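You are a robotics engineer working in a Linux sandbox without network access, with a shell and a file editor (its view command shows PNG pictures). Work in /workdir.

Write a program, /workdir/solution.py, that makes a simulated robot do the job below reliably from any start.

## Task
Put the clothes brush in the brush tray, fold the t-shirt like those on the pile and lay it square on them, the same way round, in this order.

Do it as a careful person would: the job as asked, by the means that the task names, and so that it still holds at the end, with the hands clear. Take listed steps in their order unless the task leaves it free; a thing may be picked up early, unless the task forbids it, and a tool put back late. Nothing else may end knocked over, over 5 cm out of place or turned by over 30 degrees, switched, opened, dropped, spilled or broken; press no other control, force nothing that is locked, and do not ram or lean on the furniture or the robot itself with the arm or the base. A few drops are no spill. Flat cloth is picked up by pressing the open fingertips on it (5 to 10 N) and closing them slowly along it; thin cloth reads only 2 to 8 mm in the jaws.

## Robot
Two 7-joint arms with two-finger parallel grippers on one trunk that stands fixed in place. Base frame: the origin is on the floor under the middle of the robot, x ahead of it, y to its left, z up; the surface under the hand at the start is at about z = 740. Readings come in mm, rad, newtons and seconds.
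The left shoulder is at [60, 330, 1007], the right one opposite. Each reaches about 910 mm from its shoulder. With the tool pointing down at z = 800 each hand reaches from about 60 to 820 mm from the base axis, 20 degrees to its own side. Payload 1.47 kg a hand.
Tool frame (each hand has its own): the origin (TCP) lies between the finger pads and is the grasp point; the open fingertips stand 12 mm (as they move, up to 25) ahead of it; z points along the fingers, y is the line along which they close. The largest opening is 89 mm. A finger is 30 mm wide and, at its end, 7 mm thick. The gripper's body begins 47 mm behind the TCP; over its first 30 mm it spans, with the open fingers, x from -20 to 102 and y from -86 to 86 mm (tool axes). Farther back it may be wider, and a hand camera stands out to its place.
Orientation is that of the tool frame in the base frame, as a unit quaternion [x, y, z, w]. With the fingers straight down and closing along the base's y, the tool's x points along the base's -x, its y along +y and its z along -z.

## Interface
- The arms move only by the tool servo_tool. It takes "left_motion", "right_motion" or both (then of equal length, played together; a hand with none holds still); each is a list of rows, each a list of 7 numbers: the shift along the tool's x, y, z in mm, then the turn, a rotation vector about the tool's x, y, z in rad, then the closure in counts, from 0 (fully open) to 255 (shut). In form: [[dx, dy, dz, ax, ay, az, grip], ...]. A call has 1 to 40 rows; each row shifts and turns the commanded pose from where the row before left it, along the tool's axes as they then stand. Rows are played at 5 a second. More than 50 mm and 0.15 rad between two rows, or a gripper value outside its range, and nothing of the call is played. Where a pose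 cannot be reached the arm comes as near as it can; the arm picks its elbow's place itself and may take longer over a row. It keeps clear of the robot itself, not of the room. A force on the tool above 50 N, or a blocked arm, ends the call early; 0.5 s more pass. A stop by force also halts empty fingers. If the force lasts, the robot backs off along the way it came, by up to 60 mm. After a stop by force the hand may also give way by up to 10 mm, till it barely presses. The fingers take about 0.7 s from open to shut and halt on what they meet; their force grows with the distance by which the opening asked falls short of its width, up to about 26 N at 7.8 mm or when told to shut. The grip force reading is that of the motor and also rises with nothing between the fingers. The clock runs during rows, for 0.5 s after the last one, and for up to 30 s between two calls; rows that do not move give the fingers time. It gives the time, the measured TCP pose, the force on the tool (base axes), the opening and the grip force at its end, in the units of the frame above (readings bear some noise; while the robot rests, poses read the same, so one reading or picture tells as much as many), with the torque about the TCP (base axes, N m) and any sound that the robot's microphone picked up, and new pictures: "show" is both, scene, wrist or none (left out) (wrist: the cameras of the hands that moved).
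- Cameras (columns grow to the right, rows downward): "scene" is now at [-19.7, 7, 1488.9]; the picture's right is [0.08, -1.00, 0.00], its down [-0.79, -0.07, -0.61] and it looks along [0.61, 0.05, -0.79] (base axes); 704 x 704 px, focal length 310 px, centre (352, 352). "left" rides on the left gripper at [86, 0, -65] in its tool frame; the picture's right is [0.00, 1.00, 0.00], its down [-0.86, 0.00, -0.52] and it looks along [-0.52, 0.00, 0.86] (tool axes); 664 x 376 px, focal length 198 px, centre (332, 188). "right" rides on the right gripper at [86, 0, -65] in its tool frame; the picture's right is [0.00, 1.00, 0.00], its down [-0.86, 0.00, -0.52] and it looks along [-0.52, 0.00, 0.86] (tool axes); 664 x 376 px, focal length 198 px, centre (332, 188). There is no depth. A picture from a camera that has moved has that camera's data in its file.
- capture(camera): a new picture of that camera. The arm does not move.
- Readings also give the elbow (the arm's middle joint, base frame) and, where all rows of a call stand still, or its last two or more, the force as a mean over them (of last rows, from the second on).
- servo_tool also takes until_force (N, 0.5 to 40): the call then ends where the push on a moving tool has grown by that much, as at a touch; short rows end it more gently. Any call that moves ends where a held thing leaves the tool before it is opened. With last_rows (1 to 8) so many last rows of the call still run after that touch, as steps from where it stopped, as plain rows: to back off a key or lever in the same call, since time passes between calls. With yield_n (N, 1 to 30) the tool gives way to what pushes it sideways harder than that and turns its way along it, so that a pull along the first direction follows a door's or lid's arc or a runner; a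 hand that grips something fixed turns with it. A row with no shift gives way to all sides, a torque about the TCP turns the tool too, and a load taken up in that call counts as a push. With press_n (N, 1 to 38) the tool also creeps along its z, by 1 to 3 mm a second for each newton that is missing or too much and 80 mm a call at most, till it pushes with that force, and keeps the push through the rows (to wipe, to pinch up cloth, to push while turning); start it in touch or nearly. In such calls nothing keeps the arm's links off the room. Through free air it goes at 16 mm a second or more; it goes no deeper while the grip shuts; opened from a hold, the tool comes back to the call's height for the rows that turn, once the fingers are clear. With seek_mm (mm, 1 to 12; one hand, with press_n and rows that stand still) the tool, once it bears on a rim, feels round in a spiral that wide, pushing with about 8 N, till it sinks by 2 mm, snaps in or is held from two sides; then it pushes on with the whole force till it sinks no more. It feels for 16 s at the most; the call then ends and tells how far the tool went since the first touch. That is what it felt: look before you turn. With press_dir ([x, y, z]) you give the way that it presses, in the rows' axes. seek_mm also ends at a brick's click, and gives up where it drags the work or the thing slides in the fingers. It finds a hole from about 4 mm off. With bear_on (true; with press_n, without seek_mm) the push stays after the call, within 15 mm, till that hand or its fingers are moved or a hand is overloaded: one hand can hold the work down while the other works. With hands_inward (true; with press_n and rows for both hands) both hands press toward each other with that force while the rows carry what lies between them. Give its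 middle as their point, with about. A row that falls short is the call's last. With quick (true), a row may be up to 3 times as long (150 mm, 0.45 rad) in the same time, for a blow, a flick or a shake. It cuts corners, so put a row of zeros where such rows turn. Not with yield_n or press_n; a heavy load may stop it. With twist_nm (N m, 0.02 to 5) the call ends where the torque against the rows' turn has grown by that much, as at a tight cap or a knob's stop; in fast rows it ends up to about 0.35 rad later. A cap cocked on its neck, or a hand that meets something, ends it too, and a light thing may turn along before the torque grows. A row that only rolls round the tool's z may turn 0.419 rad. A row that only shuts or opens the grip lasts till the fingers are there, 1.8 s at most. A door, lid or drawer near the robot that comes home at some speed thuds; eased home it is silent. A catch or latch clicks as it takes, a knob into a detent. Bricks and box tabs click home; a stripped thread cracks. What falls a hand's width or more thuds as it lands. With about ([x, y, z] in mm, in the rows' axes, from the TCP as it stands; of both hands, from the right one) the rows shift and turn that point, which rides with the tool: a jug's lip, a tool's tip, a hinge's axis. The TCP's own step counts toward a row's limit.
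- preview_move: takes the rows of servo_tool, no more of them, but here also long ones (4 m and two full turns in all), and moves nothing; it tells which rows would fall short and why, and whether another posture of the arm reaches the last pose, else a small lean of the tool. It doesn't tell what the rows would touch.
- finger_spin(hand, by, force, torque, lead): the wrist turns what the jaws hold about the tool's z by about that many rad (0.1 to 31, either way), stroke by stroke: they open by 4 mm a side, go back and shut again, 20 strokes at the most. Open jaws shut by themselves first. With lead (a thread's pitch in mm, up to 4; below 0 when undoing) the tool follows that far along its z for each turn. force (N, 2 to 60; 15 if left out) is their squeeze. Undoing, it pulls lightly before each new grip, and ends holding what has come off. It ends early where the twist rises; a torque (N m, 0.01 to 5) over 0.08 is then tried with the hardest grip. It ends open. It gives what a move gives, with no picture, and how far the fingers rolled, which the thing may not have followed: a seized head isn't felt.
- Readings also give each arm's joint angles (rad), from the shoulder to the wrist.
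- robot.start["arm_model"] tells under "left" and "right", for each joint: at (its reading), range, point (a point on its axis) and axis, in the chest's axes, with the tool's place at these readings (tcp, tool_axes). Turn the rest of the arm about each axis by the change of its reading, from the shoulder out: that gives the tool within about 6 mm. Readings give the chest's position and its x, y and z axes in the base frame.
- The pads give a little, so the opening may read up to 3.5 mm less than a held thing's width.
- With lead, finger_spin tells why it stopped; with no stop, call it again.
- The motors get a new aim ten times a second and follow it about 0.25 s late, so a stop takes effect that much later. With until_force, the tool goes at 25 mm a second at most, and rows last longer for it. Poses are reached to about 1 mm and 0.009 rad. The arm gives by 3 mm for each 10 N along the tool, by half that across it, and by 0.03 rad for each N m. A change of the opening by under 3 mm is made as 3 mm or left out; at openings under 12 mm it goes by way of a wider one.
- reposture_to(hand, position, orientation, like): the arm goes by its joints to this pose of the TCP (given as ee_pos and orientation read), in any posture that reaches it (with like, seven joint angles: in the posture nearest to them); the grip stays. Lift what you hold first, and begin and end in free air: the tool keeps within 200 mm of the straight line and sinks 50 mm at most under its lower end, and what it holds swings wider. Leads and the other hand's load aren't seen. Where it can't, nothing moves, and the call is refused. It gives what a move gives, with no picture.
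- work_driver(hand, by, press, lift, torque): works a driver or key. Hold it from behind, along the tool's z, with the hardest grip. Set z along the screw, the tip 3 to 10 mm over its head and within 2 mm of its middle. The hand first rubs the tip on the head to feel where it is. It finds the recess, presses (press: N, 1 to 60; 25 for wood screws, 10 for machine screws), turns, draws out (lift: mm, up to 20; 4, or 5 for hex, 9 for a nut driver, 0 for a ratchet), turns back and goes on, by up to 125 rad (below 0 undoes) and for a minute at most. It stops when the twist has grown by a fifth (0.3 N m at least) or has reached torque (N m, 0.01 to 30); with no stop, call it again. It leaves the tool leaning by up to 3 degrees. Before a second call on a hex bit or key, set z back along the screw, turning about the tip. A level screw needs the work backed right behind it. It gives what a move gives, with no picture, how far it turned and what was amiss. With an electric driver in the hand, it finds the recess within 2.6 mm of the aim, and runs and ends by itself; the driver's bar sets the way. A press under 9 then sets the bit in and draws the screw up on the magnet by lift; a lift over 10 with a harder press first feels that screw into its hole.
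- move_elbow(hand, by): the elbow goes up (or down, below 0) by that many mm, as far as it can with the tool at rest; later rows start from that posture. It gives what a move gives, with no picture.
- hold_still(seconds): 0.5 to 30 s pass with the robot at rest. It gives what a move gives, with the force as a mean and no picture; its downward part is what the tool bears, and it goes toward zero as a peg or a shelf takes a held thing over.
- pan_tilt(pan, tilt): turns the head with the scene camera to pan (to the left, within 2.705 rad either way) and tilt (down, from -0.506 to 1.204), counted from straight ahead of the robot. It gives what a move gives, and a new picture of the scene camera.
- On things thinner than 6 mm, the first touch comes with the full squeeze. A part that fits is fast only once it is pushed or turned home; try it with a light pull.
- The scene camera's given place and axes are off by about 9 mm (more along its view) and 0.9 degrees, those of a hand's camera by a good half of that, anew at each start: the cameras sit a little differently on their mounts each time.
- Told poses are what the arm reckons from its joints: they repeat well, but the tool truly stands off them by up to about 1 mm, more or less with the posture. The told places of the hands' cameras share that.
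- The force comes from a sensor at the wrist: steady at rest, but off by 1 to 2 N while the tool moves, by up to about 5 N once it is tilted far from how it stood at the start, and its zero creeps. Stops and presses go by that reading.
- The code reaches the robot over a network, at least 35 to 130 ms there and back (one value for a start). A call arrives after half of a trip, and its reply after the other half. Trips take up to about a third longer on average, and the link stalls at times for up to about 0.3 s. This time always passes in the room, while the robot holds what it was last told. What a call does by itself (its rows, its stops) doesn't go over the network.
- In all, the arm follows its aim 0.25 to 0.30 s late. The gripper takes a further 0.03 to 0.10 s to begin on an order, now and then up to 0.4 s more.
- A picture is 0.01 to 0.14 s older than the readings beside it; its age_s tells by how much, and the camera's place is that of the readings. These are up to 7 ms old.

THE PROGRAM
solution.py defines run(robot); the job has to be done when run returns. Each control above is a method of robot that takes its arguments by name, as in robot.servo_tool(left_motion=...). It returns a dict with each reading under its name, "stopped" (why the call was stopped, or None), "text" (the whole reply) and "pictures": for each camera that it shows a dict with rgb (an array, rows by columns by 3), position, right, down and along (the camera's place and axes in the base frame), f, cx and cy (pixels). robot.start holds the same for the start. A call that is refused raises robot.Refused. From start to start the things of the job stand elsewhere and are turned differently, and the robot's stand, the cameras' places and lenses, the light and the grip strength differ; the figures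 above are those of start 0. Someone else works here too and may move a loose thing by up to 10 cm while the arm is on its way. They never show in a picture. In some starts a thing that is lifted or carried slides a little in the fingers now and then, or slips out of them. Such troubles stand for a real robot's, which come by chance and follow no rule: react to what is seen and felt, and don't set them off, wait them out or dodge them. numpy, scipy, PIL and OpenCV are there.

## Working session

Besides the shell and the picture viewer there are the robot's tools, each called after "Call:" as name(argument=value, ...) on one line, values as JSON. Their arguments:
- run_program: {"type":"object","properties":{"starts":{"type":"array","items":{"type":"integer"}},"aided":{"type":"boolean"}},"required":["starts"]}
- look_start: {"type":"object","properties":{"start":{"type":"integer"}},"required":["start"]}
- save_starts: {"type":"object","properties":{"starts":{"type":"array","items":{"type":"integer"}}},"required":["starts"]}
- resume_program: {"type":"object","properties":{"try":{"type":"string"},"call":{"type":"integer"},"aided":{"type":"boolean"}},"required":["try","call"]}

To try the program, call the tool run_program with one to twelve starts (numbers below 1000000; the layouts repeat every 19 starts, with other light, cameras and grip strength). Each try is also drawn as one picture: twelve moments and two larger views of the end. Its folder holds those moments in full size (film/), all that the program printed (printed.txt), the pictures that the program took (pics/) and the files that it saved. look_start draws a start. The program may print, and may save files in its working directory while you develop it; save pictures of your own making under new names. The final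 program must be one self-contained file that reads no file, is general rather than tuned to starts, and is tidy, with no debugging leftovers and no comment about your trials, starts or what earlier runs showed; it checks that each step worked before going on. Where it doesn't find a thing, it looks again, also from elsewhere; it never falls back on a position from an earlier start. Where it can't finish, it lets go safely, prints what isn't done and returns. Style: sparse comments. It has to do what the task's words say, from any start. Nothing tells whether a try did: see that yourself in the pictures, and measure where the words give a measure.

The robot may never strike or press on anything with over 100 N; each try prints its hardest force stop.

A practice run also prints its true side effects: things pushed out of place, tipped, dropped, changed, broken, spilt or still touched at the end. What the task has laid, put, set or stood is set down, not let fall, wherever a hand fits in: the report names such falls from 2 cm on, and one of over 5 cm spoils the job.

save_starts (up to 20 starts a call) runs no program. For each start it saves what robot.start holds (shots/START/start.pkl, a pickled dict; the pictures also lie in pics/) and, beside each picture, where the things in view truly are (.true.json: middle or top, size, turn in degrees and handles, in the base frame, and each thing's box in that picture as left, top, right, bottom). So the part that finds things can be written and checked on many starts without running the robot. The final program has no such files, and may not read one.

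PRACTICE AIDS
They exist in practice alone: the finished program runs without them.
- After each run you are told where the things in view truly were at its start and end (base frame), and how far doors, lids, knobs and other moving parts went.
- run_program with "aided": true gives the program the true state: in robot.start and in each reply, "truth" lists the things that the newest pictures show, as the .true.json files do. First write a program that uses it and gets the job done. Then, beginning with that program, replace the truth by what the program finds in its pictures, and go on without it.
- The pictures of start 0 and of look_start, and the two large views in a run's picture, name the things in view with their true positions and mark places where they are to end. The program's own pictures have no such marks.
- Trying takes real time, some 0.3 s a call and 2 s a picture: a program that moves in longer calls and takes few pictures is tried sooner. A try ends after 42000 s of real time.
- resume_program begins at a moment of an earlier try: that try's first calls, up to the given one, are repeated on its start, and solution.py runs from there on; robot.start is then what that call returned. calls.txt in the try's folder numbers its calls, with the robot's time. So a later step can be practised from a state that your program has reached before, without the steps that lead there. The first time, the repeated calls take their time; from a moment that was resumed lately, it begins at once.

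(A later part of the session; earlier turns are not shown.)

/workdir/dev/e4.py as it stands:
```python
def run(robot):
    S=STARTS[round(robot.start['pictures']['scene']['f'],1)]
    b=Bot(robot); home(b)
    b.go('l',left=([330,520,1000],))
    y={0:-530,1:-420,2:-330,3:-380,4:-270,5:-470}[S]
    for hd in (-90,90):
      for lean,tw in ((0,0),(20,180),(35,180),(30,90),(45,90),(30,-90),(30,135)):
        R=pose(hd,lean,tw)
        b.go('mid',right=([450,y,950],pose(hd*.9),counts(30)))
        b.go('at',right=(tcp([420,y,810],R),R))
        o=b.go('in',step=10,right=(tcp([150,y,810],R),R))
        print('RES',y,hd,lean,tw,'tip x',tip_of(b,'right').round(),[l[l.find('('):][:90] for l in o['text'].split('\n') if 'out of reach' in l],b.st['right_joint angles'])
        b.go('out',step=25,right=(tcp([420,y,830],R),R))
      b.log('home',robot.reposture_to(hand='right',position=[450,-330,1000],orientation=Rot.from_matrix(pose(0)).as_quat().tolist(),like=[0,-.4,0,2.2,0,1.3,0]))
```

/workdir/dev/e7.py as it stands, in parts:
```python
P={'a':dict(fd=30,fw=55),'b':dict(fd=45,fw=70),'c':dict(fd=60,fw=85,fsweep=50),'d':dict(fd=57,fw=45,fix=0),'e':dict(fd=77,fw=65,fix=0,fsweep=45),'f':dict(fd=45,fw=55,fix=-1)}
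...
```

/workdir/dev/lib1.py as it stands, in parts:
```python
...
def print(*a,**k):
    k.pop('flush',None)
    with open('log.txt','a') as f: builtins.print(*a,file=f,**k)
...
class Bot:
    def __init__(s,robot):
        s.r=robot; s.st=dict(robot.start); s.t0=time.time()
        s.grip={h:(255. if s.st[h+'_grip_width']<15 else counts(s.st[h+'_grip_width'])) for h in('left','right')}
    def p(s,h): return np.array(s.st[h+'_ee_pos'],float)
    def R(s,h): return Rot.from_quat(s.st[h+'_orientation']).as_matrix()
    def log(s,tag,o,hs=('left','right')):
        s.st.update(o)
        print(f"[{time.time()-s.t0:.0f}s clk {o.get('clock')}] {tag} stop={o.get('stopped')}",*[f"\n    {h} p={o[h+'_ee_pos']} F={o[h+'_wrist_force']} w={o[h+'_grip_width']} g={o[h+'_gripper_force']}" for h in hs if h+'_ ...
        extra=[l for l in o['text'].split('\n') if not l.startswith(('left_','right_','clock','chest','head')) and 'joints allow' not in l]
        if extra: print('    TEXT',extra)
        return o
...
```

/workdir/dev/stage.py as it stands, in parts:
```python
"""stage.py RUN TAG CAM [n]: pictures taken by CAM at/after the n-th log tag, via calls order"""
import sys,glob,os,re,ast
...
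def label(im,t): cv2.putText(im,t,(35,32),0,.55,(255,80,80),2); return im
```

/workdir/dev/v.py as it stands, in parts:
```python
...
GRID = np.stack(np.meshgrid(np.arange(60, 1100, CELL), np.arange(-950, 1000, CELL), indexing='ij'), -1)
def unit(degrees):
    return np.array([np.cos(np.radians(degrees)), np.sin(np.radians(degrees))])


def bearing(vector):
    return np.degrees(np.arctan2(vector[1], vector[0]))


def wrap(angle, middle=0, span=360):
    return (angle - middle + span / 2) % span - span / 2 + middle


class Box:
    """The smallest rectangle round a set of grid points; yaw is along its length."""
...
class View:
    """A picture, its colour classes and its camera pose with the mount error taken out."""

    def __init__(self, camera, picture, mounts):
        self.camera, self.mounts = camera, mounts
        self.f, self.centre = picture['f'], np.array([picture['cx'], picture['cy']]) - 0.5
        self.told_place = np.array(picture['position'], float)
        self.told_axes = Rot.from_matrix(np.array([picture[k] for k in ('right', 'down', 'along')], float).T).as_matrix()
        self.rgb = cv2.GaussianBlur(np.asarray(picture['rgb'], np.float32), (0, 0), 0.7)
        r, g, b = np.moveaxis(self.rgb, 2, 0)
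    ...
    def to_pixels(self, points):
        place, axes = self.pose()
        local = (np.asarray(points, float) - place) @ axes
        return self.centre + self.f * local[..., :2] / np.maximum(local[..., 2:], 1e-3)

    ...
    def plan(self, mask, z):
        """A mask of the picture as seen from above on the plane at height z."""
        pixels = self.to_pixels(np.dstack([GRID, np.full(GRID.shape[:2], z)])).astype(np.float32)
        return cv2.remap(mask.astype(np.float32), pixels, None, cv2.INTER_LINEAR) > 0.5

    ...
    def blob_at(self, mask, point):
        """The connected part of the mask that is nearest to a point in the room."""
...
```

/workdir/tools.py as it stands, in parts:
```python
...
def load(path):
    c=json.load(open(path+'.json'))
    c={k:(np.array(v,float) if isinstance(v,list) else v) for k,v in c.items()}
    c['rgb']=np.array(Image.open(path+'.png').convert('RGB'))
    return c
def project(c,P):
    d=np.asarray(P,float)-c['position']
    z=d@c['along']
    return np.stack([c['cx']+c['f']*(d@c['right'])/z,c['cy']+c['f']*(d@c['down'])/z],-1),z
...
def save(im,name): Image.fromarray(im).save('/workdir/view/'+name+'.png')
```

View /workdir/view/sheet.png

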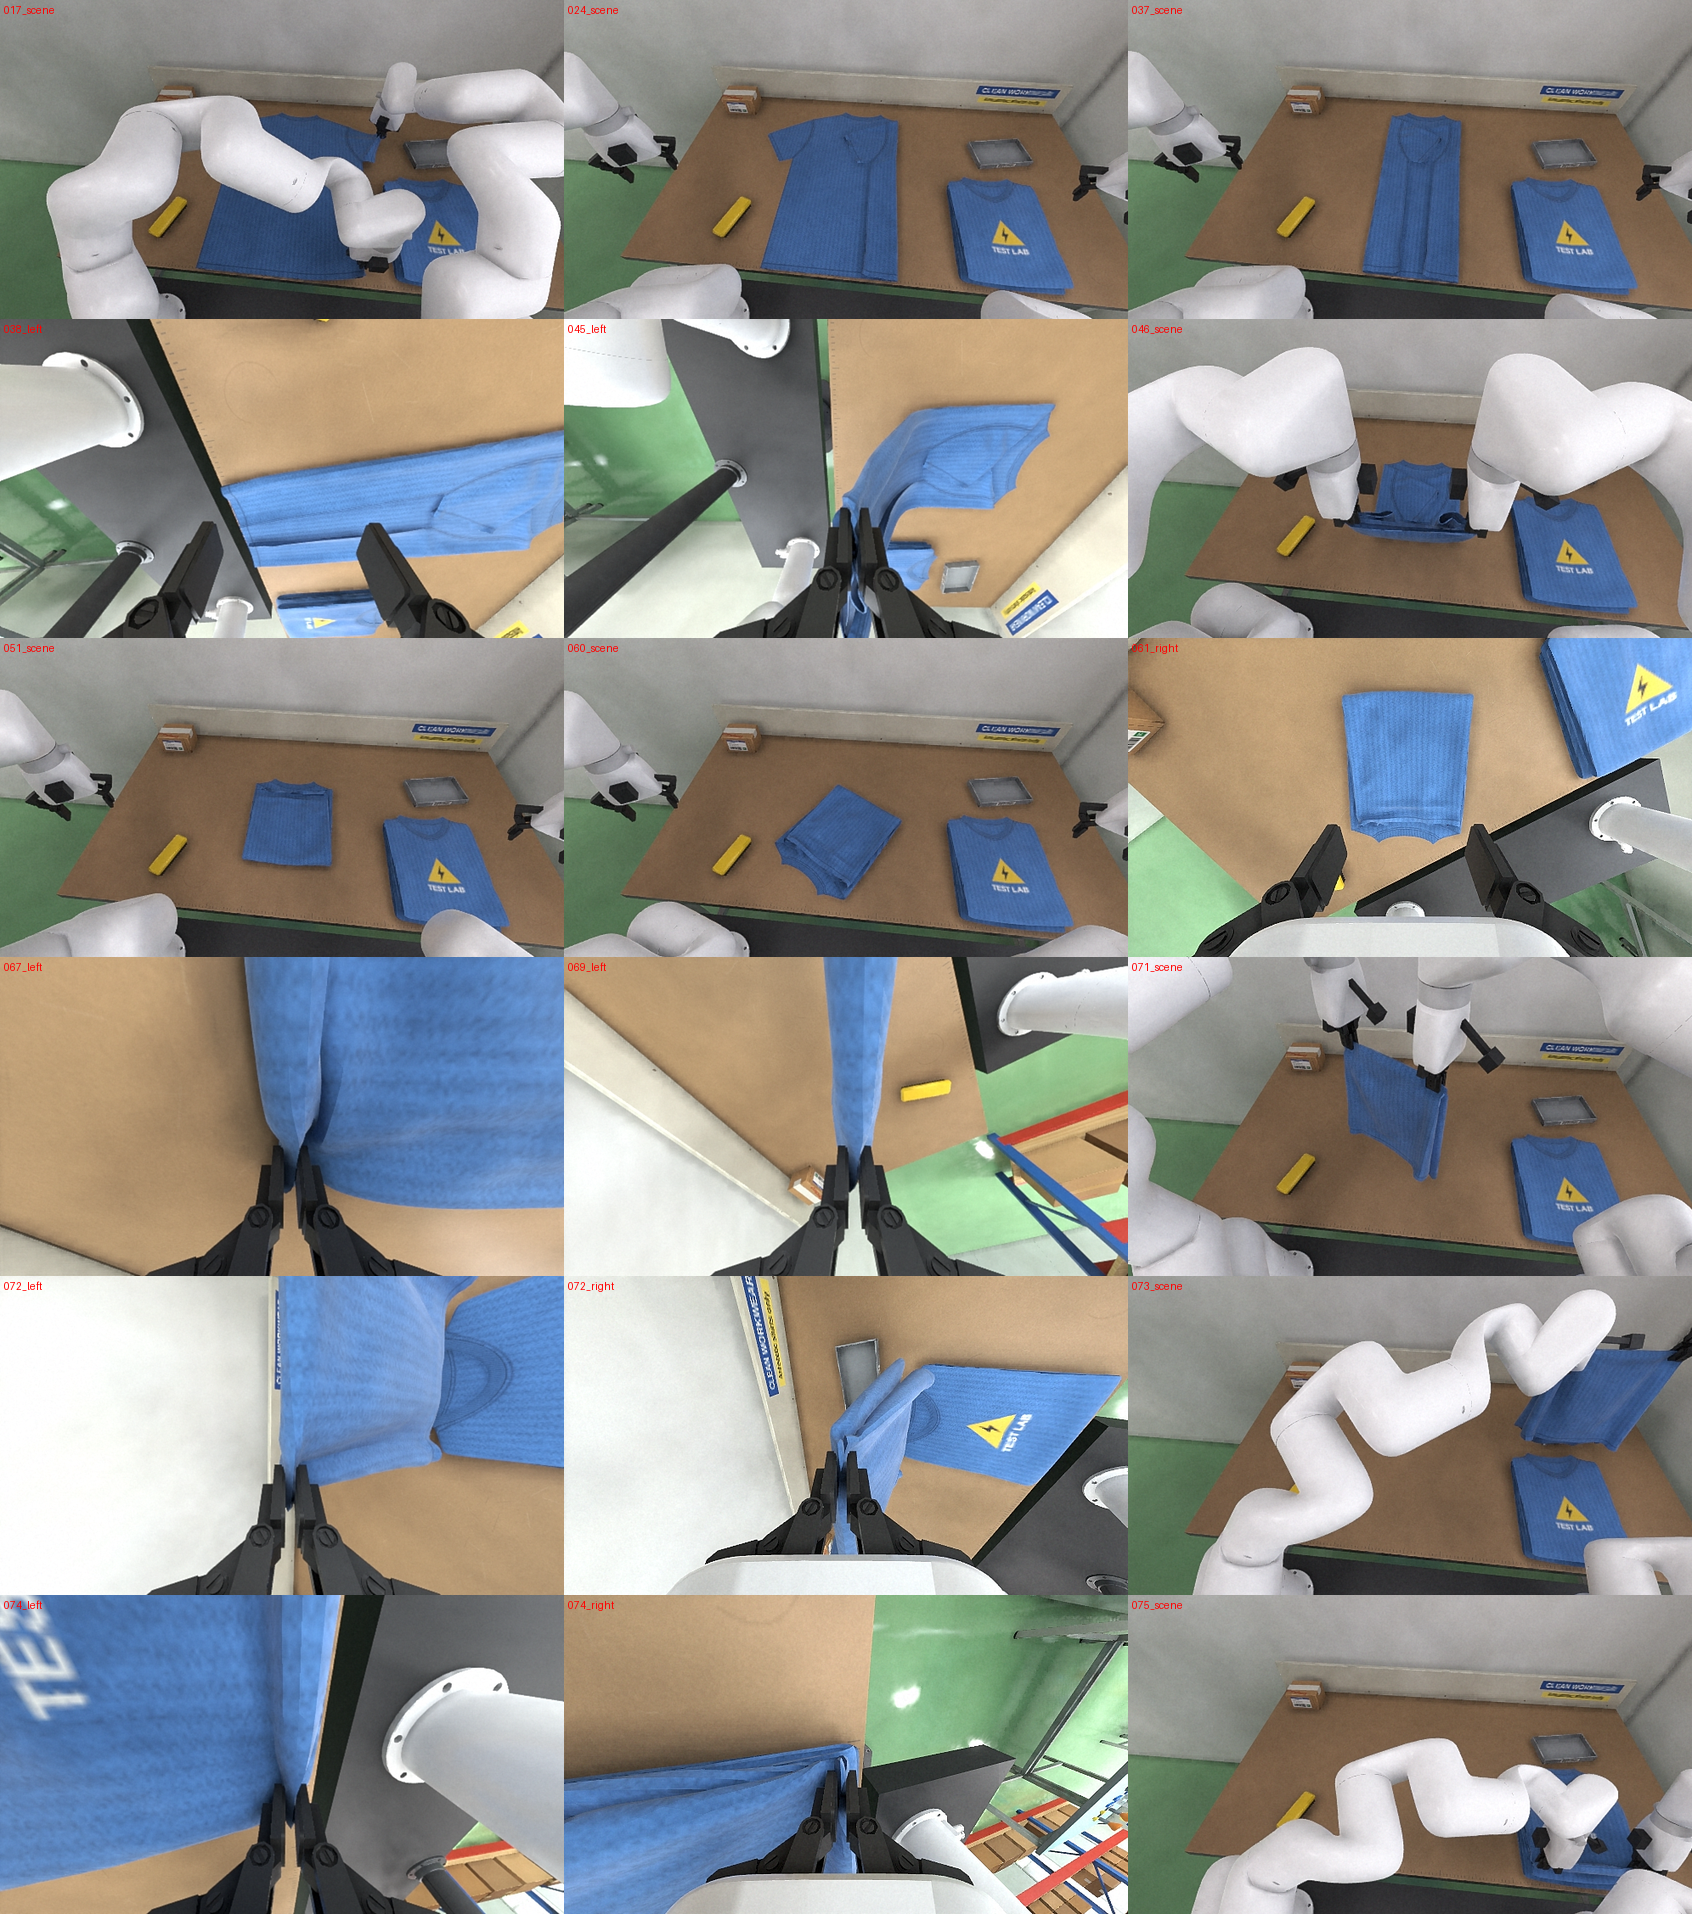

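```bash
cd /workdir/dev; cat > t4.py <<'EOF'
from tcal import *
import os,ast
MM=pickle.load(open('/workdir/dev/m008.pkl','rb'))
def rect(v,c,ang,z,U=(-260,260),W=(-200,200)):
    a,b=unit(ang),unit(ang+90)
    uu,vv=np.meshgrid(np.arange(U[1],U[0],-1.),np.arange(W[1],W[0],-1.),indexing='ij')
    px=v.to_pixels(np.dstack([c+uu[...,None]*a+vv[...,None]*b,np.full(uu.shape,z)])).astype('f4')
    im=cv2.remap(v.rgb,px,None,cv2.INTER_CUBIC); return np.clip(im*(190/np.percentile(im[...,2],80)),0,255).astype('u1')
if __name__=='__main__':
  ims=[];ims2=[]
  for S in (0,4,3,7,2,1):
    d=f'/workdir/runs/009_start{S}'; T=[ast.literal_eval(l.strip()[6:]) for l in open(d+'/log.txt') if "TRUTH {'name'" in l]
    v=View('right',load(d+'/pics/061_right'),MM[S]); m=v.blob_at(v.blue,[440,80,750]); B=Box(GRID[v.plan(m,750)])
    a=unit(wrap(B.yaw,150,180)); b=a[::-1]*[-1,1]; u,w=(B.points-B.centre)@a,(B.points-B.centre)@b
    print(S,B.centre,'%.1f L %.0f W %.0f'%(bearing(a),B.length,B.width),'fold',*['%.0f'%u[abs(w-k)<5].min() for k in(-115,0,115)],'neck %.0f'%u[abs(w)<10].max(),'widths',*['%.0f/%.0f'%(w[abs(u-k)<5].min(),w[abs(u-k)<5].max()) for k in(-160,0,120)], 'truth neck %.0f'%((T[-5]['neck'][:2]-B.centre)@a),T[-5]['top_z'])
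    im=rect(v,B.centre,bearing(a),750,(-210,210),(-165,165)); cv2.rectangle(im,(165-141,210-181),(165+141,210+181),(255,0,0),1); ims.append(im)
    v=View('right',load(sorted(glob.glob(d+'/pics/*right.png'))[-1][:-4]),MM[S]); t=T[-1]; c=np.array(t['corners'])[:,:2].mean(0)+[12,0]
    im=rect(v,c,0,790,(-210,210),(-165,165)); cv2.rectangle(im,(165-141,210-181),(165+141,210+181),(255,0,0),1); ims2.append(im)
  save(np.vstack([np.hstack(ims),np.hstack(ims2)]),'m')
EOF
python t4.py; python - <<'EOF'
import pickle
s=pickle.load(open('/workdir/shots/0/start.pkl','rb'))
for h in('left','right'): print([j['range'] for j in s['arm_model'][h]['joints']] if 'joints' in s['arm_model'][h] else s['arm_model'][h])
EOF
```

```text
0 [449.1  80.4] 146.5 L 365 W 293 fold -173 -182 -179 neck 162 widths -145/137 -144/142 -144/146 truth neck 170 778.0
{'at': [0.64822, -0.4126, -0.28205, 2.1937, -0.11589, 1.34582, -2.72882], 'range': [[-3.05433, 3.05433], [-2.02458, 2.05949], [-3.05433, 3.05433], [-0.05236, 3.15905], [-3.05433, 3.05433], [-1.65806, 3.10669], [-3.05433, 3.05433]], 'point': [[60.0, 330.0, 0.0], [60.0, 330.0, 0.0], [-33.6, 400.9, 268.4], [12.0, 384.7, 288.6], [336.9, 251.5, 287.8], [336.9, 251.5, 287.8], [406.6, 220.9, 190.9]], 'axis': [[0.0, 0.0, -1.0], [0.6038, 0.7971, 0.0], [0.3196, -0.2421, -0.9161], [0.3768, 0.9196, -0.1116], [-0.8926, 0.3926, 0.2217], [0.4028, 0.9153, 0.0011], [-0.0018, -0.0004, 1.0]], 'slides': [False, False, False, False, False, False, False], 'tcp': [406.9, 221.0, 41.1], 'tool_axes': [[-1.0, 0.0019, -0.0018], [0.0019, 1.0, 0.0004], [0.0018, 0.0004, -1.0]]}
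{'at': [1.43169, -0.45117, -0.88785, 2.18323, -0.35832, 1.27095, -2.43665], 'range': [[-3.05433, 3.05433], [-2.02458, 2.05949], [-3.05433, 3.05433], [-0.05236, 3.15905], [-3.05433, 3.05433], [-1.65806, 3.10669], [-3.05433, 3.05433]], 'point': [[60.0, -330.0, 0.0], [60.0, -330.0, 0.0], [42.3, -456.5, 263.7], [86.8, -432.6, 278.1], [369.9, -227.2, 247.4], [369.9, -227.2, 247.4], [427.8, -177.6, 150.6]], 'axis': [[0.0, 0.0, 1.0], [-0.9903, 0.1387, 0.0], [-0.0605, -0.4317, 0.9], [-0.5282, 0.7789, 0.3382], [0.7278, 0.6204, -0.2923], [-0.6481, 0.7616, 0.003], [0.0005, 0.0043, -1.0]], 'slides': [False, False, False, False, False, False, False], 'tcp': [427.9, -176.9, 0.8], 'tool_axes': [[-1.0, -0.0001, -0.0005], [-0.0001, 1.0, 0.0043], [0.0005, 0.0043, -1.0]]}Traceback (most recent call last):
  File "/workdir/dev/t4.py", line 13, in <module>
    v=View('right',load(d+'/pics/061_right'),MM[S]); m=v.blob_at(v.blue,[440,80,750]); B=Box(GRID[v.plan(m,750)])
                   ~~~~^^^^^^^^^^^^^^^^^^^^^
  File "/workdir/tools.py", line 4, in load
    c=json.load(open(path+'.json'))
                ~~~~^^^^^^^^^^^^^^
FileNotFoundError: [Errno 2] No such file or directory: '/workdir/runs/009_start4/pics/061_right.json'
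```

View /workdir/view/m.png

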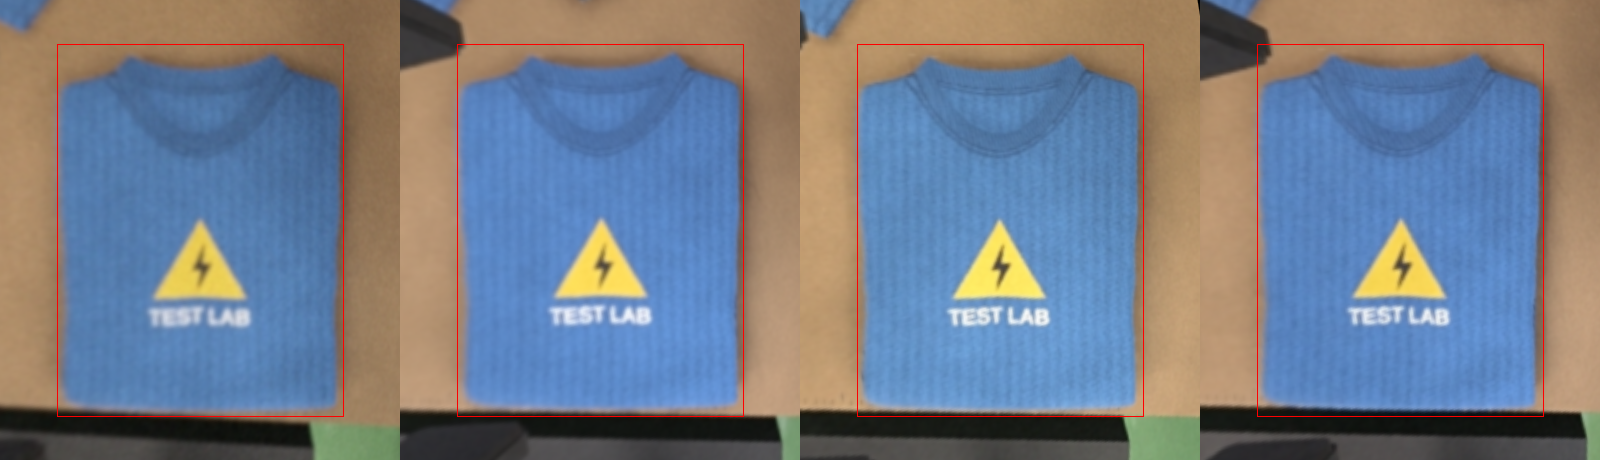

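```bash
cd /workdir/dev; sed -i "s|load(d+'/pics/061_right')|load(sorted(glob.glob(d+'/pics/*right.png'))[4][:-4])|" t4.py; python t4.py
```

```text
0 [449.1  80.4] 146.5 L 365 W 293 fold -173 -182 -179 neck 162 widths -145/137 -144/142 -144/146 truth neck 170 778.0
4 [449.7  79.5] 146.3 L 369 W 297 fold -180 -184 -184 neck 162 widths -148/146 -145/148 -146/148 truth neck 169 777.0
3 [ 391.3 -107.4] 71.3 L 743 W 400 fold -310 -350 -289 neck 347 widths -165/158 -158/-64 -165/189 truth neck 237 781.0
7 [451.   83.3] 146.6 L 365 W 297 fold -176 -181 -181 neck 162 widths -145/143 -143/146 -146/148 truth neck 167 775.0
2 [450.8  78.9] 145.0 L 364 W 291 fold -171 -180 -178 neck 164 widths -145/142 -140/144 -144/144 truth neck 170 777.0
1 [451.2  83.1] 146.1 L 365 W 292 fold -173 -178 -181 neck 162 widths -142/140 -139/144 -144/143 truth neck 168 780.0
```

View /workdir/view/m.png

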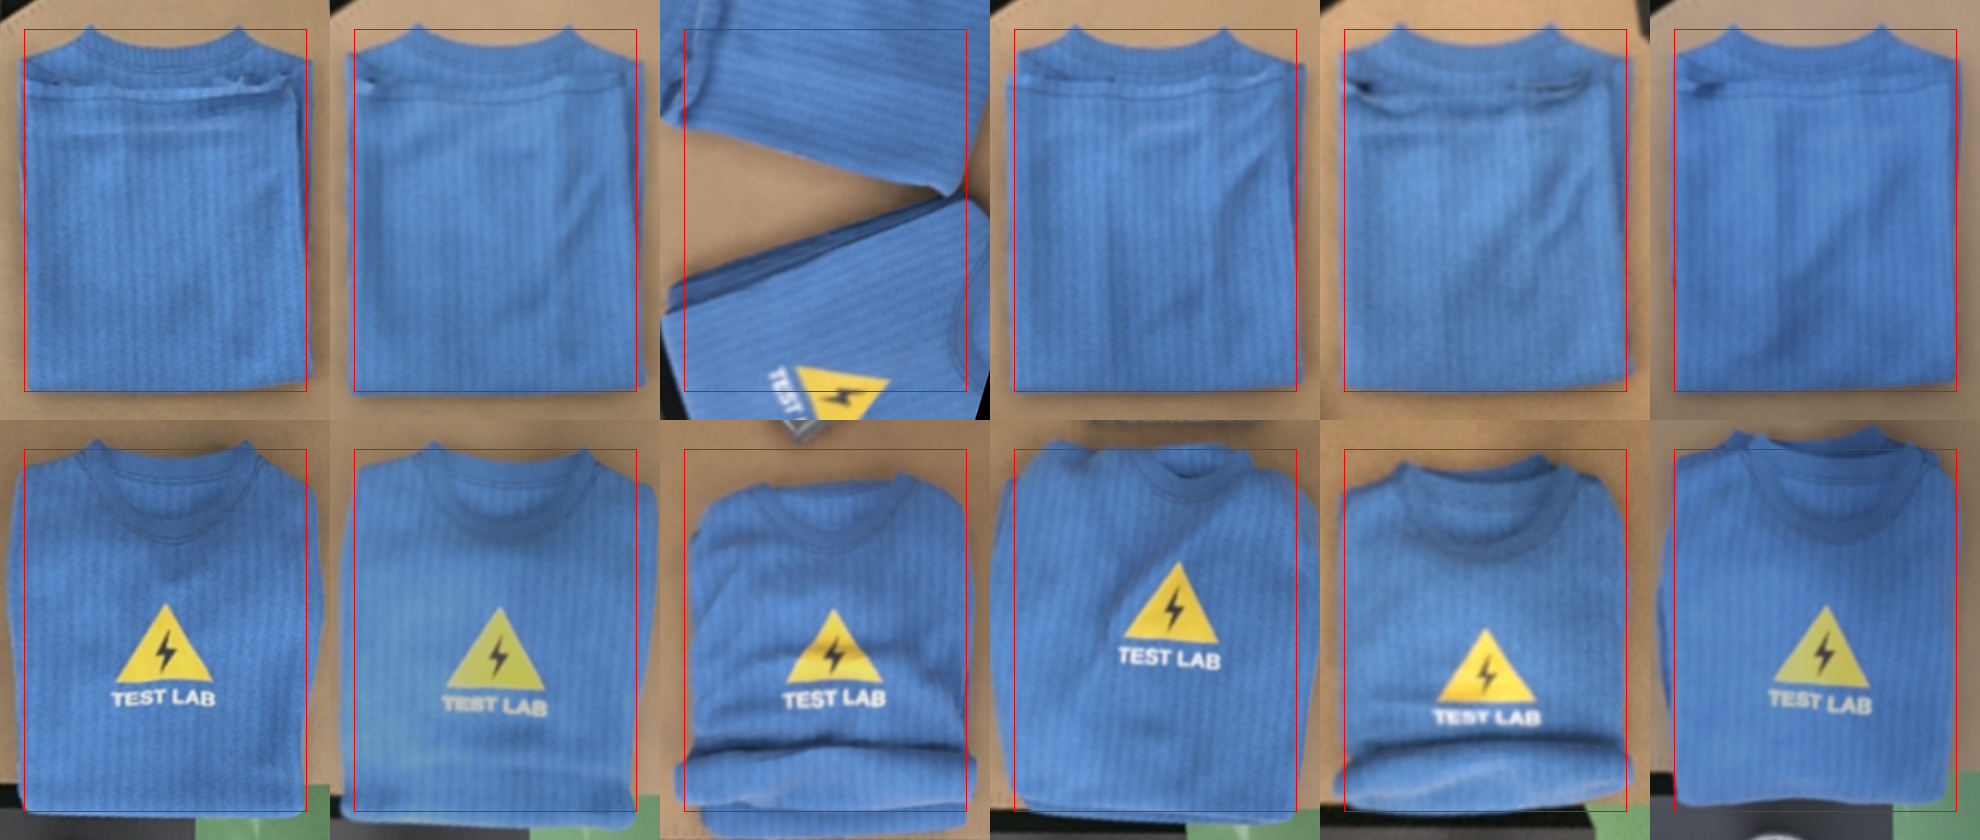

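```bash
cd /workdir; cat > dev/main.py <<'EOF'
"""Puts the clothes brush in its tray, folds the t-shirt like those on the pile and lays it on them."""
import cv2
import numpy as np
from scipy import ndimage
from scipy.optimize import least_squares
from scipy.spatial import cKDTree
from scipy.spatial.transform import Rotation as Rot
from scipy.stats import theilslopes

TABLE = 740.0
CLOTH = TABLE + 2.0
RIM = TABLE + 24.0
BRUSH_GRIP = TABLE + 35.0
HANDOVER = np.array([600.0, 0.0])
OPEN, SHUT = 89.0, 0.0
SIDE = {'left': 1, 'right': -1}
CAMERA_PLACE = np.array([86.0, 0.0, -65.0])
MOUNT_SPREAD = {'left': (3.0, 0.005), 'right': (3.0, 0.005), 'scene': (6.0, 0.01)}  # mm, rad
CELL = 2.0
GRID = np.stack(np.meshgrid(np.arange(60, 1000, CELL), np.arange(-950, 1000, CELL), indexing='ij'), -1)

# Hand camera stations: place, height, heading, lean.
LOOKOUTS = [{'left': ((620, 300), 1150, 0, 15), 'right': ((620, -250), 1150, 0, 15)},
            {'left': ((480, 430), 1150, 80, 10), 'right': ((420, -400), 1150, -80, 10)},
            {'left': ((520, 600), 1150, 20, 15), 'right': ((680, -450), 1150, -30, 22)},
            {'left': ((450, 150), 1180, 40, 15), 'right': ((420, -560), 1180, -80, 15)}]


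class Stuck(Exception):
    """The job cannot go on."""


# ---------------------------------------------------------------- geometry

def unit(degrees):
    return np.array([np.cos(np.radians(degrees)), np.sin(np.radians(degrees))])


def bearing(vector):
    return np.degrees(np.arctan2(vector[1], vector[0]))


def wrap(angle, middle=0, span=360):
    return (angle - middle + span / 2) % span - span / 2 + middle


def spin(axis, degrees):
    return Rot.from_euler(axis, degrees, degrees=True).as_matrix()


def pointing(heading=0, lean=0, toward=0):
    """Fingers down, camera toward the heading, fingertips leaning toward a bearing."""
    return spin('z', toward) @ spin('y', -lean) @ spin('z', heading - toward) @ np.diag([1.0, -1, -1])


def across_edge(outward, pitch=0, roll=0):
    """Jaws closing along a bearing; the fingertips lean along it by pitch and to its left by roll."""
    return spin('z', outward) @ spin('y', -pitch) @ spin('x', roll) @ pointing(-90)


def from_shoulder(hand, point):
    offset = np.asarray(point[:2], float) - [60, 330 * SIDE[hand]]
    return np.linalg.norm(offset), bearing(offset)


def reach_lean(hand, point):
    """The lean, and its bearing, with which a hand gets down to a far point."""
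    distance, toward = from_shoulder(hand, point)
    return np.clip((distance - 700) / 4, 0, 30), toward


def tcp_for(tip, axes, width=4):
    """The TCP that puts the lowest fingertip corner at the height of tip."""
    ahead = np.sqrt(55 ** 2 - (width / 2 - 9) ** 2) - 30
    return np.asarray(tip, float) - ahead * axes[:, 2] + [0, 0, 15 * abs(axes[2, 0])]


class Box:
    """The rectangle round a set of grid points; yaw is along its length."""

    def __init__(self, points, yaw=None):
        if yaw is None:
            _, size, yaw = cv2.minAreaRect(points.astype(np.float32))
            yaw = wrap(yaw + 90 * (size[1] > size[0]), 0, 180)
        self.points, self.yaw = points, yaw
        self.along, self.left = unit(yaw), unit(yaw + 90)
        u, v = points @ self.along, points @ self.left
        self.centre = (self.along * (u.max() + u.min()) + self.left * (v.max() + v.min())) / 2
        self.length, self.width = np.ptp(u) + CELL, np.ptp(v) + CELL
        self.fill = len(points) * CELL ** 2 / (self.length * self.width)

    def local(self, points):
        return (points - self.centre) @ self.along, (points - self.centre) @ self.left

    def at(self, u, v=0):
        return self.centre + u * self.along + v * self.left

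    def covers(self, points, margin=0):
        u, v = self.local(points)
        return (abs(u) < self.length / 2 + margin) & (abs(v) < self.width / 2 + margin)

    def sides(self, stations):
        """Right and left edge at stations along the length."""
        u, v = self.local(self.points)
        cuts = [v[abs(u - station) < 4] for station in stations]
        return np.array([(cut.min(), cut.max()) if len(cut) else (0, 0) for cut in cuts]).T

    def ends(self, offset):
        u, v = self.local(self.points)
        cut = u[abs(v - offset) < 10]
        return (cut.min(), cut.max()) if len(cut) else (0, 0)

    def agrees(self, other, shift=8, turn=5):
        return np.linalg.norm(self.centre - other.centre) < shift and abs(wrap(self.yaw - other.yaw, 0, 180)) < turn


def garment_box(points, yaw):
    """A box laid on the middle line of a folded garment that lies roughly along yaw."""
    box = Box(points, wrap(Box(points).yaw, yaw, 90))
    stations = np.linspace(20 - box.length / 2, box.length / 2 - 60, 15)
    box = Box(points, box.yaw + np.degrees(theilslopes(box.sides(stations).mean(0), stations)[0]))
    box.centre = box.at(0, np.median(box.sides(stations).mean(0)))
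    return box


class OpenSide:
    """Side seam, hem corner and sleeve opening on one side of a shirt that lies with its hem toward the robot."""

    def __init__(self, points, side):
        box = Box(points, 0)
        stations = np.arange(100, 340, 12) - box.length / 2
        slope, offset = theilslopes(box.sides(stations)[int(side > 0)], stations, method='joint')[:2]
        self.yaw = np.degrees(np.arctan(slope))
        self.along, self.out = unit(self.yaw), side * unit(self.yaw + 90)
        origin = box.at(0, offset)
        u, v = (points - origin) @ self.along, (points - origin) @ self.out
        hem = np.median([u[abs(v + inset) < 6].min(initial=np.inf) for inset in range(40, 240, 20)])
        self.corner, self.length = origin + hem * self.along, u.max() - hem
        self.has_sleeve = np.isfinite(hem) and np.sum(v > 30) * CELL ** 2 > 5000
        if self.has_sleeve:
            sleeve = np.flatnonzero(v > 25)
            tip, lower = points[np.argmax(v)], points[sleeve[np.argmin(u[sleeve])]]
            opening = (lower - tip) / np.linalg.norm(lower - tip)
            self.cuff, self.cuff_out = tip + 32 * opening, unit(bearing(opening) - 90 * side)


# ---------------------------------------------------------------- vision

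class View:
    """A picture, its colour classes and its camera pose with the mount error taken out."""

    def __init__(self, camera, picture, mounts):
        self.camera, self.mounts = camera, mounts
        self.f, self.middle = picture['f'], np.array([picture['cx'], picture['cy']]) - 0.5
        self.told_place = np.array(picture['position'], float)
        self.told_axes = Rot.from_matrix(np.array([picture[k] for k in ('right', 'down', 'along')], float).T)
        r, g, b = np.moveaxis(cv2.GaussianBlur(np.asarray(picture['rgb'], np.float32), (0, 0), 0.7), 2, 0)
        self.blueness = (b - r) / (b + r + 20)
        self.blue = self.blueness > 0.15
        yellow = ((2 * g - r - b) / (r + g + b + 30) > 0.09) & (r > 0.92 * g) & (self.blueness < -0.2)
        glare = np.minimum(r, g) > 232
        self.yellow = ndimage.binary_propagation(yellow, mask=yellow | glare)
        self.wood = (self.blueness < -0.085) & (r > g) & ~self.yellow
        self.grey = ~(self.blue | self.yellow | self.wood)

    def pose(self, mount=None):
        mount = self.mounts[self.camera] if mount is None else mount
        return (self.told_place + self.told_axes.apply(mount[:3]),
                (self.told_axes * Rot.from_rotvec(mount[3:])).as_matrix())

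    def to_plane(self, pixels, z, mount=None):
        place, axes = self.pose(mount)
        rays = np.c_[(pixels - self.middle) / self.f, np.ones(len(pixels))] @ axes.T
        return place[:2] + rays[:, :2] * ((z - place[2]) / np.minimum(rays[:, 2:], -1e-3))

    def to_pixels(self, points, z):
        place, axes = self.pose()
        local = (points - place[:2]) @ axes[:2] + (z - place[2]) * axes[2]
        return np.clip(self.middle + self.f * local[..., :2] / np.maximum(local[..., 2:], 1e-3), -9, 9999)

    @staticmethod
    def sample(image, pixels):
        return ndimage.map_coordinates(image.astype(np.float32), [pixels[..., 1], pixels[..., 0]], order=1)

    def shows(self, mask, z, points=GRID):
        """Which points of the plane at height z fall on a mask of the picture."""
        return self.sample(mask, self.to_pixels(points, z)) > 0.5

    def footprints(self, mask, low, high):
        """Boxes round the things of a mask that stand between two heights and are wholly in view, largest first."""
        plan = ndimage.binary_opening(self.shows(mask, low) & self.shows(mask, high), iterations=2)
        seen = ndimage.binary_erosion(self.shows(np.ones(mask.shape), high), iterations=2)
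        return [Box(GRID[part]) for part in parts(plan) if seen[part].all()]

    def cloth(self):
        """Blue cloth together with what is printed on it."""
        holes, _ = ndimage.label(~self.blue)
        return self.blue | (np.bincount(holes.ravel())[holes] < 0.03 * self.blue.size) & \
            ndimage.binary_fill_holes(self.blue)

    def outline(self):
        """Sub-pixel points and outward normals where blue cloth borders on the table."""
        contours, _ = cv2.findContours(self.blue.astype(np.uint8), cv2.RETR_EXTERNAL, cv2.CHAIN_APPROX_NONE)
        points = np.concatenate([np.zeros((0, 1, 2)), *contours])[::2, 0]
        soft = cv2.GaussianBlur(self.blue.astype(np.float32), (0, 0), 2.5)
        normals = -np.stack([self.sample(np.gradient(soft, axis=a), points) for a in (1, 0)], 1)
        normals /= np.linalg.norm(normals, axis=1, keepdims=True) + 1e-9
        steps = np.arange(-3, 4.6, 0.5)
        probes = points[:, None] + steps[:, None] * normals[:, None]
        good = (self.sample(self.wood, probes[:, -1]) > 0.9) & (self.sample(self.blue, probes[:, 0]) > 0.9)
        profile = self.sample(self.blueness, probes[good])
        inside = np.clip((profile - profile[:, -1:]) / (profile[:, :1] - profile[:, -1:]), 0, 1)
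        shift = steps[0] + 0.5 * (inside.sum(1) - 0.5)
        return points[good] + shift[:, None] * normals[good], normals[good]

    def edge_on_table(self, pixels, normals, mount=None):
        """Places, normals and mm per pixel of outline points."""
        points = self.to_plane(pixels, CLOTH, mount)
        along = self.to_plane(pixels + normals[:, ::-1] * [1, -1], CLOTH, mount) - points
        across = along[:, ::-1] * [1, -1] / np.linalg.norm(along, axis=1, keepdims=True)
        scale = np.sum(across * (self.to_plane(pixels + normals, CLOTH, mount) - points), 1)
        return points, across * np.sign(scale)[:, None], np.abs(scale)


def parts(plan, least=2000):
    """The connected parts of a plan, largest first."""
    labels, _ = ndimage.label(plan)
    areas = np.bincount(labels.ravel())[1:] * CELL ** 2
    return [labels == k + 1 for k in np.argsort(-areas) if areas[k] > least]


def calibrate(views, mounts):
    """Sets the mount errors that bring the flat shirt's outline to one place in all views; tells if that worked."""
    names = list(MOUNT_SPREAD)
    spread = np.concatenate([np.repeat(MOUNT_SPREAD[name], 3) for name in names])
    found = parts(views[-1].shows(views[-1].blue, CLOTH))
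    if not found:
        return False
    shirt, rest = cKDTree(GRID[found[0]]), cKDTree(np.concatenate([GRID[:1, 0]] + [GRID[p] for p in found[1:]]))
    edges = []
    for view in views:
        pixels, normals = view.outline()
        points, _, scale = view.edge_on_table(pixels, normals)
        keep = (scale < 6) & (shirt.query(points)[0] < np.minimum(80, rest.query(points)[0]))
        edges.append((pixels[keep], normals[keep]))

    def mount(x, camera):
        return (x * spread).reshape(-1, 6)[names.index(camera)]

    def residuals(x, pairs):
        points = [v.to_plane(e[0], CLOTH, mount(x, v.camera)) for v, e in zip(views, edges)]
        gaps = [np.sum((points[i][m] - points[j][k]) * n, 1) / s for i, j, m, k, n, s in pairs]
        return np.concatenate(gaps + [np.tile(x / 2, 4)])

    x = np.zeros(len(spread))
    for gate in (60, 40, 25, 15, 10, 8, 8):
        flat = [v.edge_on_table(*e, mount(x, v.camera)) for v, e in zip(views, edges)]
        pairs = []
        for i, (pi, ni, si) in enumerate(flat):
            for j, (pj, nj, sj) in enumerate(flat[:i]):
                if len(pi) and len(pj):
                    gap, k = cKDTree(np.c_[pj, gate * nj]).query(np.c_[pi, gate * ni])
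                    m = np.flatnonzero((gap < gate) & (np.sum(ni * nj[k], 1) > 0.93))
                    pairs.append((i, j, m, k[m], (ni[m] + nj[k[m]]) / 2, np.hypot(si[m], sj[k[m]])))
        fit = least_squares(residuals, x, args=(pairs,), loss='soft_l1', f_scale=gate / 16, max_nfev=6)
        x = fit.x
    good = len(fit.fun) > 2000 and np.median(np.abs(fit.fun)) < 0.3
    if good:
        mounts.update({name: mount(x, name) for name in names})
    return good


def find_brush(view):
    boxes = view.footprints(view.yellow, TABLE + 21, TABLE + 31)
    return next((b for b in boxes if 110 < b.length < 175 and 16 < b.width < 65 and b.fill > 0.65), None)


def find_tray(view):
    boxes = view.footprints(view.grey | view.yellow, TABLE, RIM)
    return next((b for b in boxes if 180 < b.length < 230 and 105 < b.width < 145 and b.fill > 0.75), None)


def find_pile(view, z=TABLE + 26):
    """The folded garments; their yaw runs from the lettering of the print to its sign, toward the collar."""
    for box in view.footprints(view.cloth(), z, z):
        sign = box.points[view.shows(view.yellow, z, box.points)]
        lettering = box.points[view.shows(view.grey, z, box.points)]
        if 300 < box.length < 450 and 220 < box.width < 350 and box.fill > 0.8 and len(sign) > 150 and len(lettering):
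            box = garment_box(box.points, bearing(sign.mean(0) - lettering.mean(0)))
            box.sign = view.to_pixels(sign.mean(0), z)
            return box
    return None


def print_height(views):
    """Height of the pile's top, from two views of the sign on it."""
    heights = np.arange(TABLE, TABLE + 150)
    tracks = [np.concatenate([v.to_plane(find_pile(v).sign[None], z) for z in heights]) for v in views]
    return heights[np.argmin(np.linalg.norm(tracks[0] - tracks[1], axis=1))]


def edge_offset(view, edge, outward, z):
    """How far outside the expected place a cloth edge lies, or None if it is not near there."""
    steps = np.arange(-36, 37)
    strips = np.array([edge + k * outward[::-1] * [1, -1] + steps[:, None] * outward for k in (-10, -5, 0, 5, 10)])
    blue = view.shows(view.blue, z, strips).mean(0) > 0.5
    inside = np.argmin(blue)
    return steps[inside] - 0.5 if 14 < inside < 58 else None


def tray_below(view, tray, ahead):
    """Whether the end of the tray that a held brush leaves in view is where it was seen before."""
    def rim(margin):
        u, v = tray.length / 2 + margin, tray.width / 2 + margin
        end = [(u, k) for k in np.linspace(-40, 40, 9)]
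        flanks = [[(k, s * v) for k in np.linspace(30, 80, 9)] for s in (1, -1)]
        return np.array([end, *flanks]) @ [unit(ahead), unit(ahead + 90)] + tray.centre
    fits = view.shows(view.grey, RIM, rim(-8)) & ~view.shows(view.grey, RIM, rim(7))
    return fits.mean(1).min() > 0.5


# ---------------------------------------------------------------- arms

class Arms:
    """Straight moves through waypoints (place, axes, opening); None keeps a value."""

    def __init__(self, robot):
        self.robot, self.state = robot, dict(robot.start)
        self.asked = {hand: self.width(hand) for hand in SIDE}

    def place(self, hand):
        return np.array(self.state[hand + '_ee_pos'], float)

    def axes(self, hand):
        return Rot.from_quat(self.state[hand + '_orientation']).as_matrix()

    def width(self, hand):
        return self.state[hand + '_grip_width']

    def holds(self, hand):
        return self.asked[hand] == SHUT and self.width(hand) > 1.2

    def move(self, ways, step=45, rows=1, hold=0, **options):
        """Plays the hands' waypoints together and tells whether they all arrived."""
        ways = {hand: way if isinstance(way, list) else [way] for hand, way in ways.items()}
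        now = {hand: (self.place(hand), self.axes(hand), self.asked[hand]) for hand in ways}
        motion = {hand: [] for hand in ways}
        for k in range(max(map(len, ways.values()))):
            goal = {hand: [old if new is None else new for old, new in zip(now[hand], (*way[k], None, None))]
                    for hand, way in ways.items()}
            shift = {hand: np.asarray(goal[hand][0], float) - now[hand][0] for hand in ways}
            turn = {hand: Rot.from_matrix(now[hand][1].T @ goal[hand][1]).as_rotvec() for hand in ways}
            count = max(rows, *(int(np.ceil(max(np.linalg.norm(shift[hand]) / step, np.linalg.norm(turn[hand]) / 0.13)))
                                for hand in ways))
            for hand in ways:
                for i in range(count):
                    axes = now[hand][1] @ Rot.from_rotvec(turn[hand] * i / count).as_matrix()
                    opening = now[hand][2] + (goal[hand][2] - now[hand][2]) * (i + 1) / count
                    closure = np.clip(255 * (1 - opening / OPEN), 0, 255)
                    motion[hand].append([*axes.T @ shift[hand] / count, *turn[hand] / count, closure])
            now = {hand: (np.asarray(place, float), axes, opening) for hand, (place, axes, opening) in goal.items()}
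        motion = {hand: np.array(m + [[0] * 6 + m[-1][6:]] * hold).tolist() for hand, m in motion.items()}
        self.asked.update({hand: now[hand][2] for hand in ways})
        for first in range(0, max(map(len, motion.values())), 40):
            self.state.update(self.robot.servo_tool(
                **{hand + '_motion': m[first:first + 40] for hand, m in motion.items()}, **options))
            if self.state['stopped'] or 'out of reach' in self.state['text']:
                return False
        return True

    def must(self, ways, **options):
        if not self.move(ways, **options):
            raise Stuck(self.state['stopped'] or 'a hand could not reach its place')

    def shift(self, hands, offset, **options):
        return self.move({hand: (self.place(hand) + offset,) for hand in hands}, **options)

    def rise(self, z):
        low = [hand for hand in SIDE if self.place(hand)[2] < z - 10]
        if low:
            self.move({hand: ([*self.place(hand)[:2], z],) for hand in low})

    def home(self):
        """Brings both arms to an elbow-up posture."""
        for hand, side in SIDE.items():
            try:
                self.state.update(self.robot.reposture_to(
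                    hand=hand, position=[400, 330 * side, 1000],
                    orientation=Rot.from_matrix(pointing()).as_quat().tolist(), like=[0, -0.4, 0, 2.2, 0, 1.3, 0]))
            except self.robot.Refused:
                self.move({hand: ([400, 330 * side, 1000], pointing())})

    def park(self):
        """Takes both hands out of the head camera's way."""
        self.rise(870)
        ways = {hand: ([330, 520 * side, 1000], pointing(30 * side), OPEN) for hand, side in SIDE.items()}
        if not self.move(ways):
            self.home()
            self.move(ways)

    def let_go(self):
        """Lowers what is held till it rests, then opens and withdraws."""
        holding = [hand for hand in SIDE if self.holds(hand)]
        if holding:
            self.move({hand: ([*self.place(hand)[:2], BRUSH_GRIP],) for hand in holding}, step=5, until_force=4)
            self.move({hand: (None, None, max(50, self.width(hand) + 20)) for hand in holding}, hold=2)
        self.rise(900)
        self.park()


# ---------------------------------------------------------------- the job

class Job:
    def __init__(self, robot):
        self.robot, self.arms = robot, Arms(robot)
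        self.mounts = {camera: np.zeros(6) for camera in MOUNT_SPREAD}
        self.pile = self.pile_top = None

    def view(self, camera):
        return View(camera, self.robot.capture(camera=camera)['pictures'][camera], self.mounts)

    def look(self, stations):
        ways = {}
        for hand, (place, z, heading, lean) in stations.items():
            axes = pointing(heading, lean, heading)
            ways[hand] = (np.r_[place, z] - axes @ CAMERA_PLACE, axes, OPEN)
        self.arms.move(ways, hold=1)
        return [self.view(hand) for hand in stations]

    def search(self, finder, name):
        """Looks with the head camera, then from one lookout after another."""
        self.arms.park()
        found = finder(self.view('scene'))
        for stations in LOOKOUTS:
            found = found or next(filter(None, map(finder, self.look(stations))), None)
        if not found:
            raise Stuck(f'the {name} was not found')
        return found

    def survey(self):
        views = [View(camera, picture, self.mounts) for camera, picture in self.robot.start['pictures'].items()]
        self.arms.home()
        for lookouts in (LOOKOUTS[:2], LOOKOUTS[2:], LOOKOUTS[:2]):
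            for stations in lookouts:
                views += self.look(stations)
            self.arms.park()
            views.append(self.view('scene'))
            if calibrate(views, self.mounts):
                return
            views = views[-5:]
        raise Stuck('the cameras do not agree on where the shirt lies')

    # ---- brush

    def stow_brush(self):
        doubted = None
        for _ in range(8):
            tray, brush = self.search(find_tray, 'tray'), self.search(find_brush, 'brush')
            if tray.covers(np.array([brush.at(-brush.length / 2 + 8), brush.at(brush.length / 2 - 8)]), -4).all():
                return
            hand = 'right' if from_shoulder('right', brush.centre)[0] < 790 and brush.centre[1] < 150 else 'left'
            self.arms.park()
            if self.take_brush(hand, brush):
                if hand == 'left':
                    self.hand_brush_over(hand)
                elif not self.put_in_tray(tray, doubted is not None and tray.agrees(doubted)):
                    doubted = tray
            self.arms.move({hand: (None, None, 62)}, hold=1)
            self.arms.rise(900)
        raise Stuck('the brush would not stay in the fingers or in the tray')

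    def take_brush(self, hand, brush):
        arms = self.arms
        heading = 0.6 * from_shoulder(hand, brush.centre)[1] + 15 * SIDE[hand]
        for height in (900, 830, 830, 830):
            heading = wrap(brush.yaw, heading, 180)
            axes = pointing(heading, *reach_lean(hand, brush.centre))
            arms.move({hand: ([*brush.centre, height], axes, OPEN)}, hold=1)
            before, brush = brush, find_brush(self.view(hand))
            if not brush:
                return False
            if height < 900 and brush.agrees(before):
                break
        else:
            return False
        axes = pointing(wrap(brush.yaw, heading, 180), *reach_lean(hand, brush.centre))
        arms.move({hand: ([*brush.centre, 815], axes, 75)})
        arms.move({hand: ([*brush.centre, BRUSH_GRIP], axes)}, step=5, until_force=6)
        if arms.place(hand)[2] > BRUSH_GRIP + 12:
            return False
        arms.move({hand: (None, None, SHUT)})
        return 25 < arms.width(hand) < 52 and abs(self.brush_offset(hand, brush.length)) < 30

    def brush_offset(self, hand, length=140):
        """How far the held brush's middle is ahead of the fingers, judged by the end below the camera."""
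        view, place = self.view(hand), self.arms.place(hand)
        steps = np.arange(20, 120)
        line = place + steps[:, None] * unit(bearing(self.arms.axes(hand)[:, 0])) @ np.eye(2, 3)
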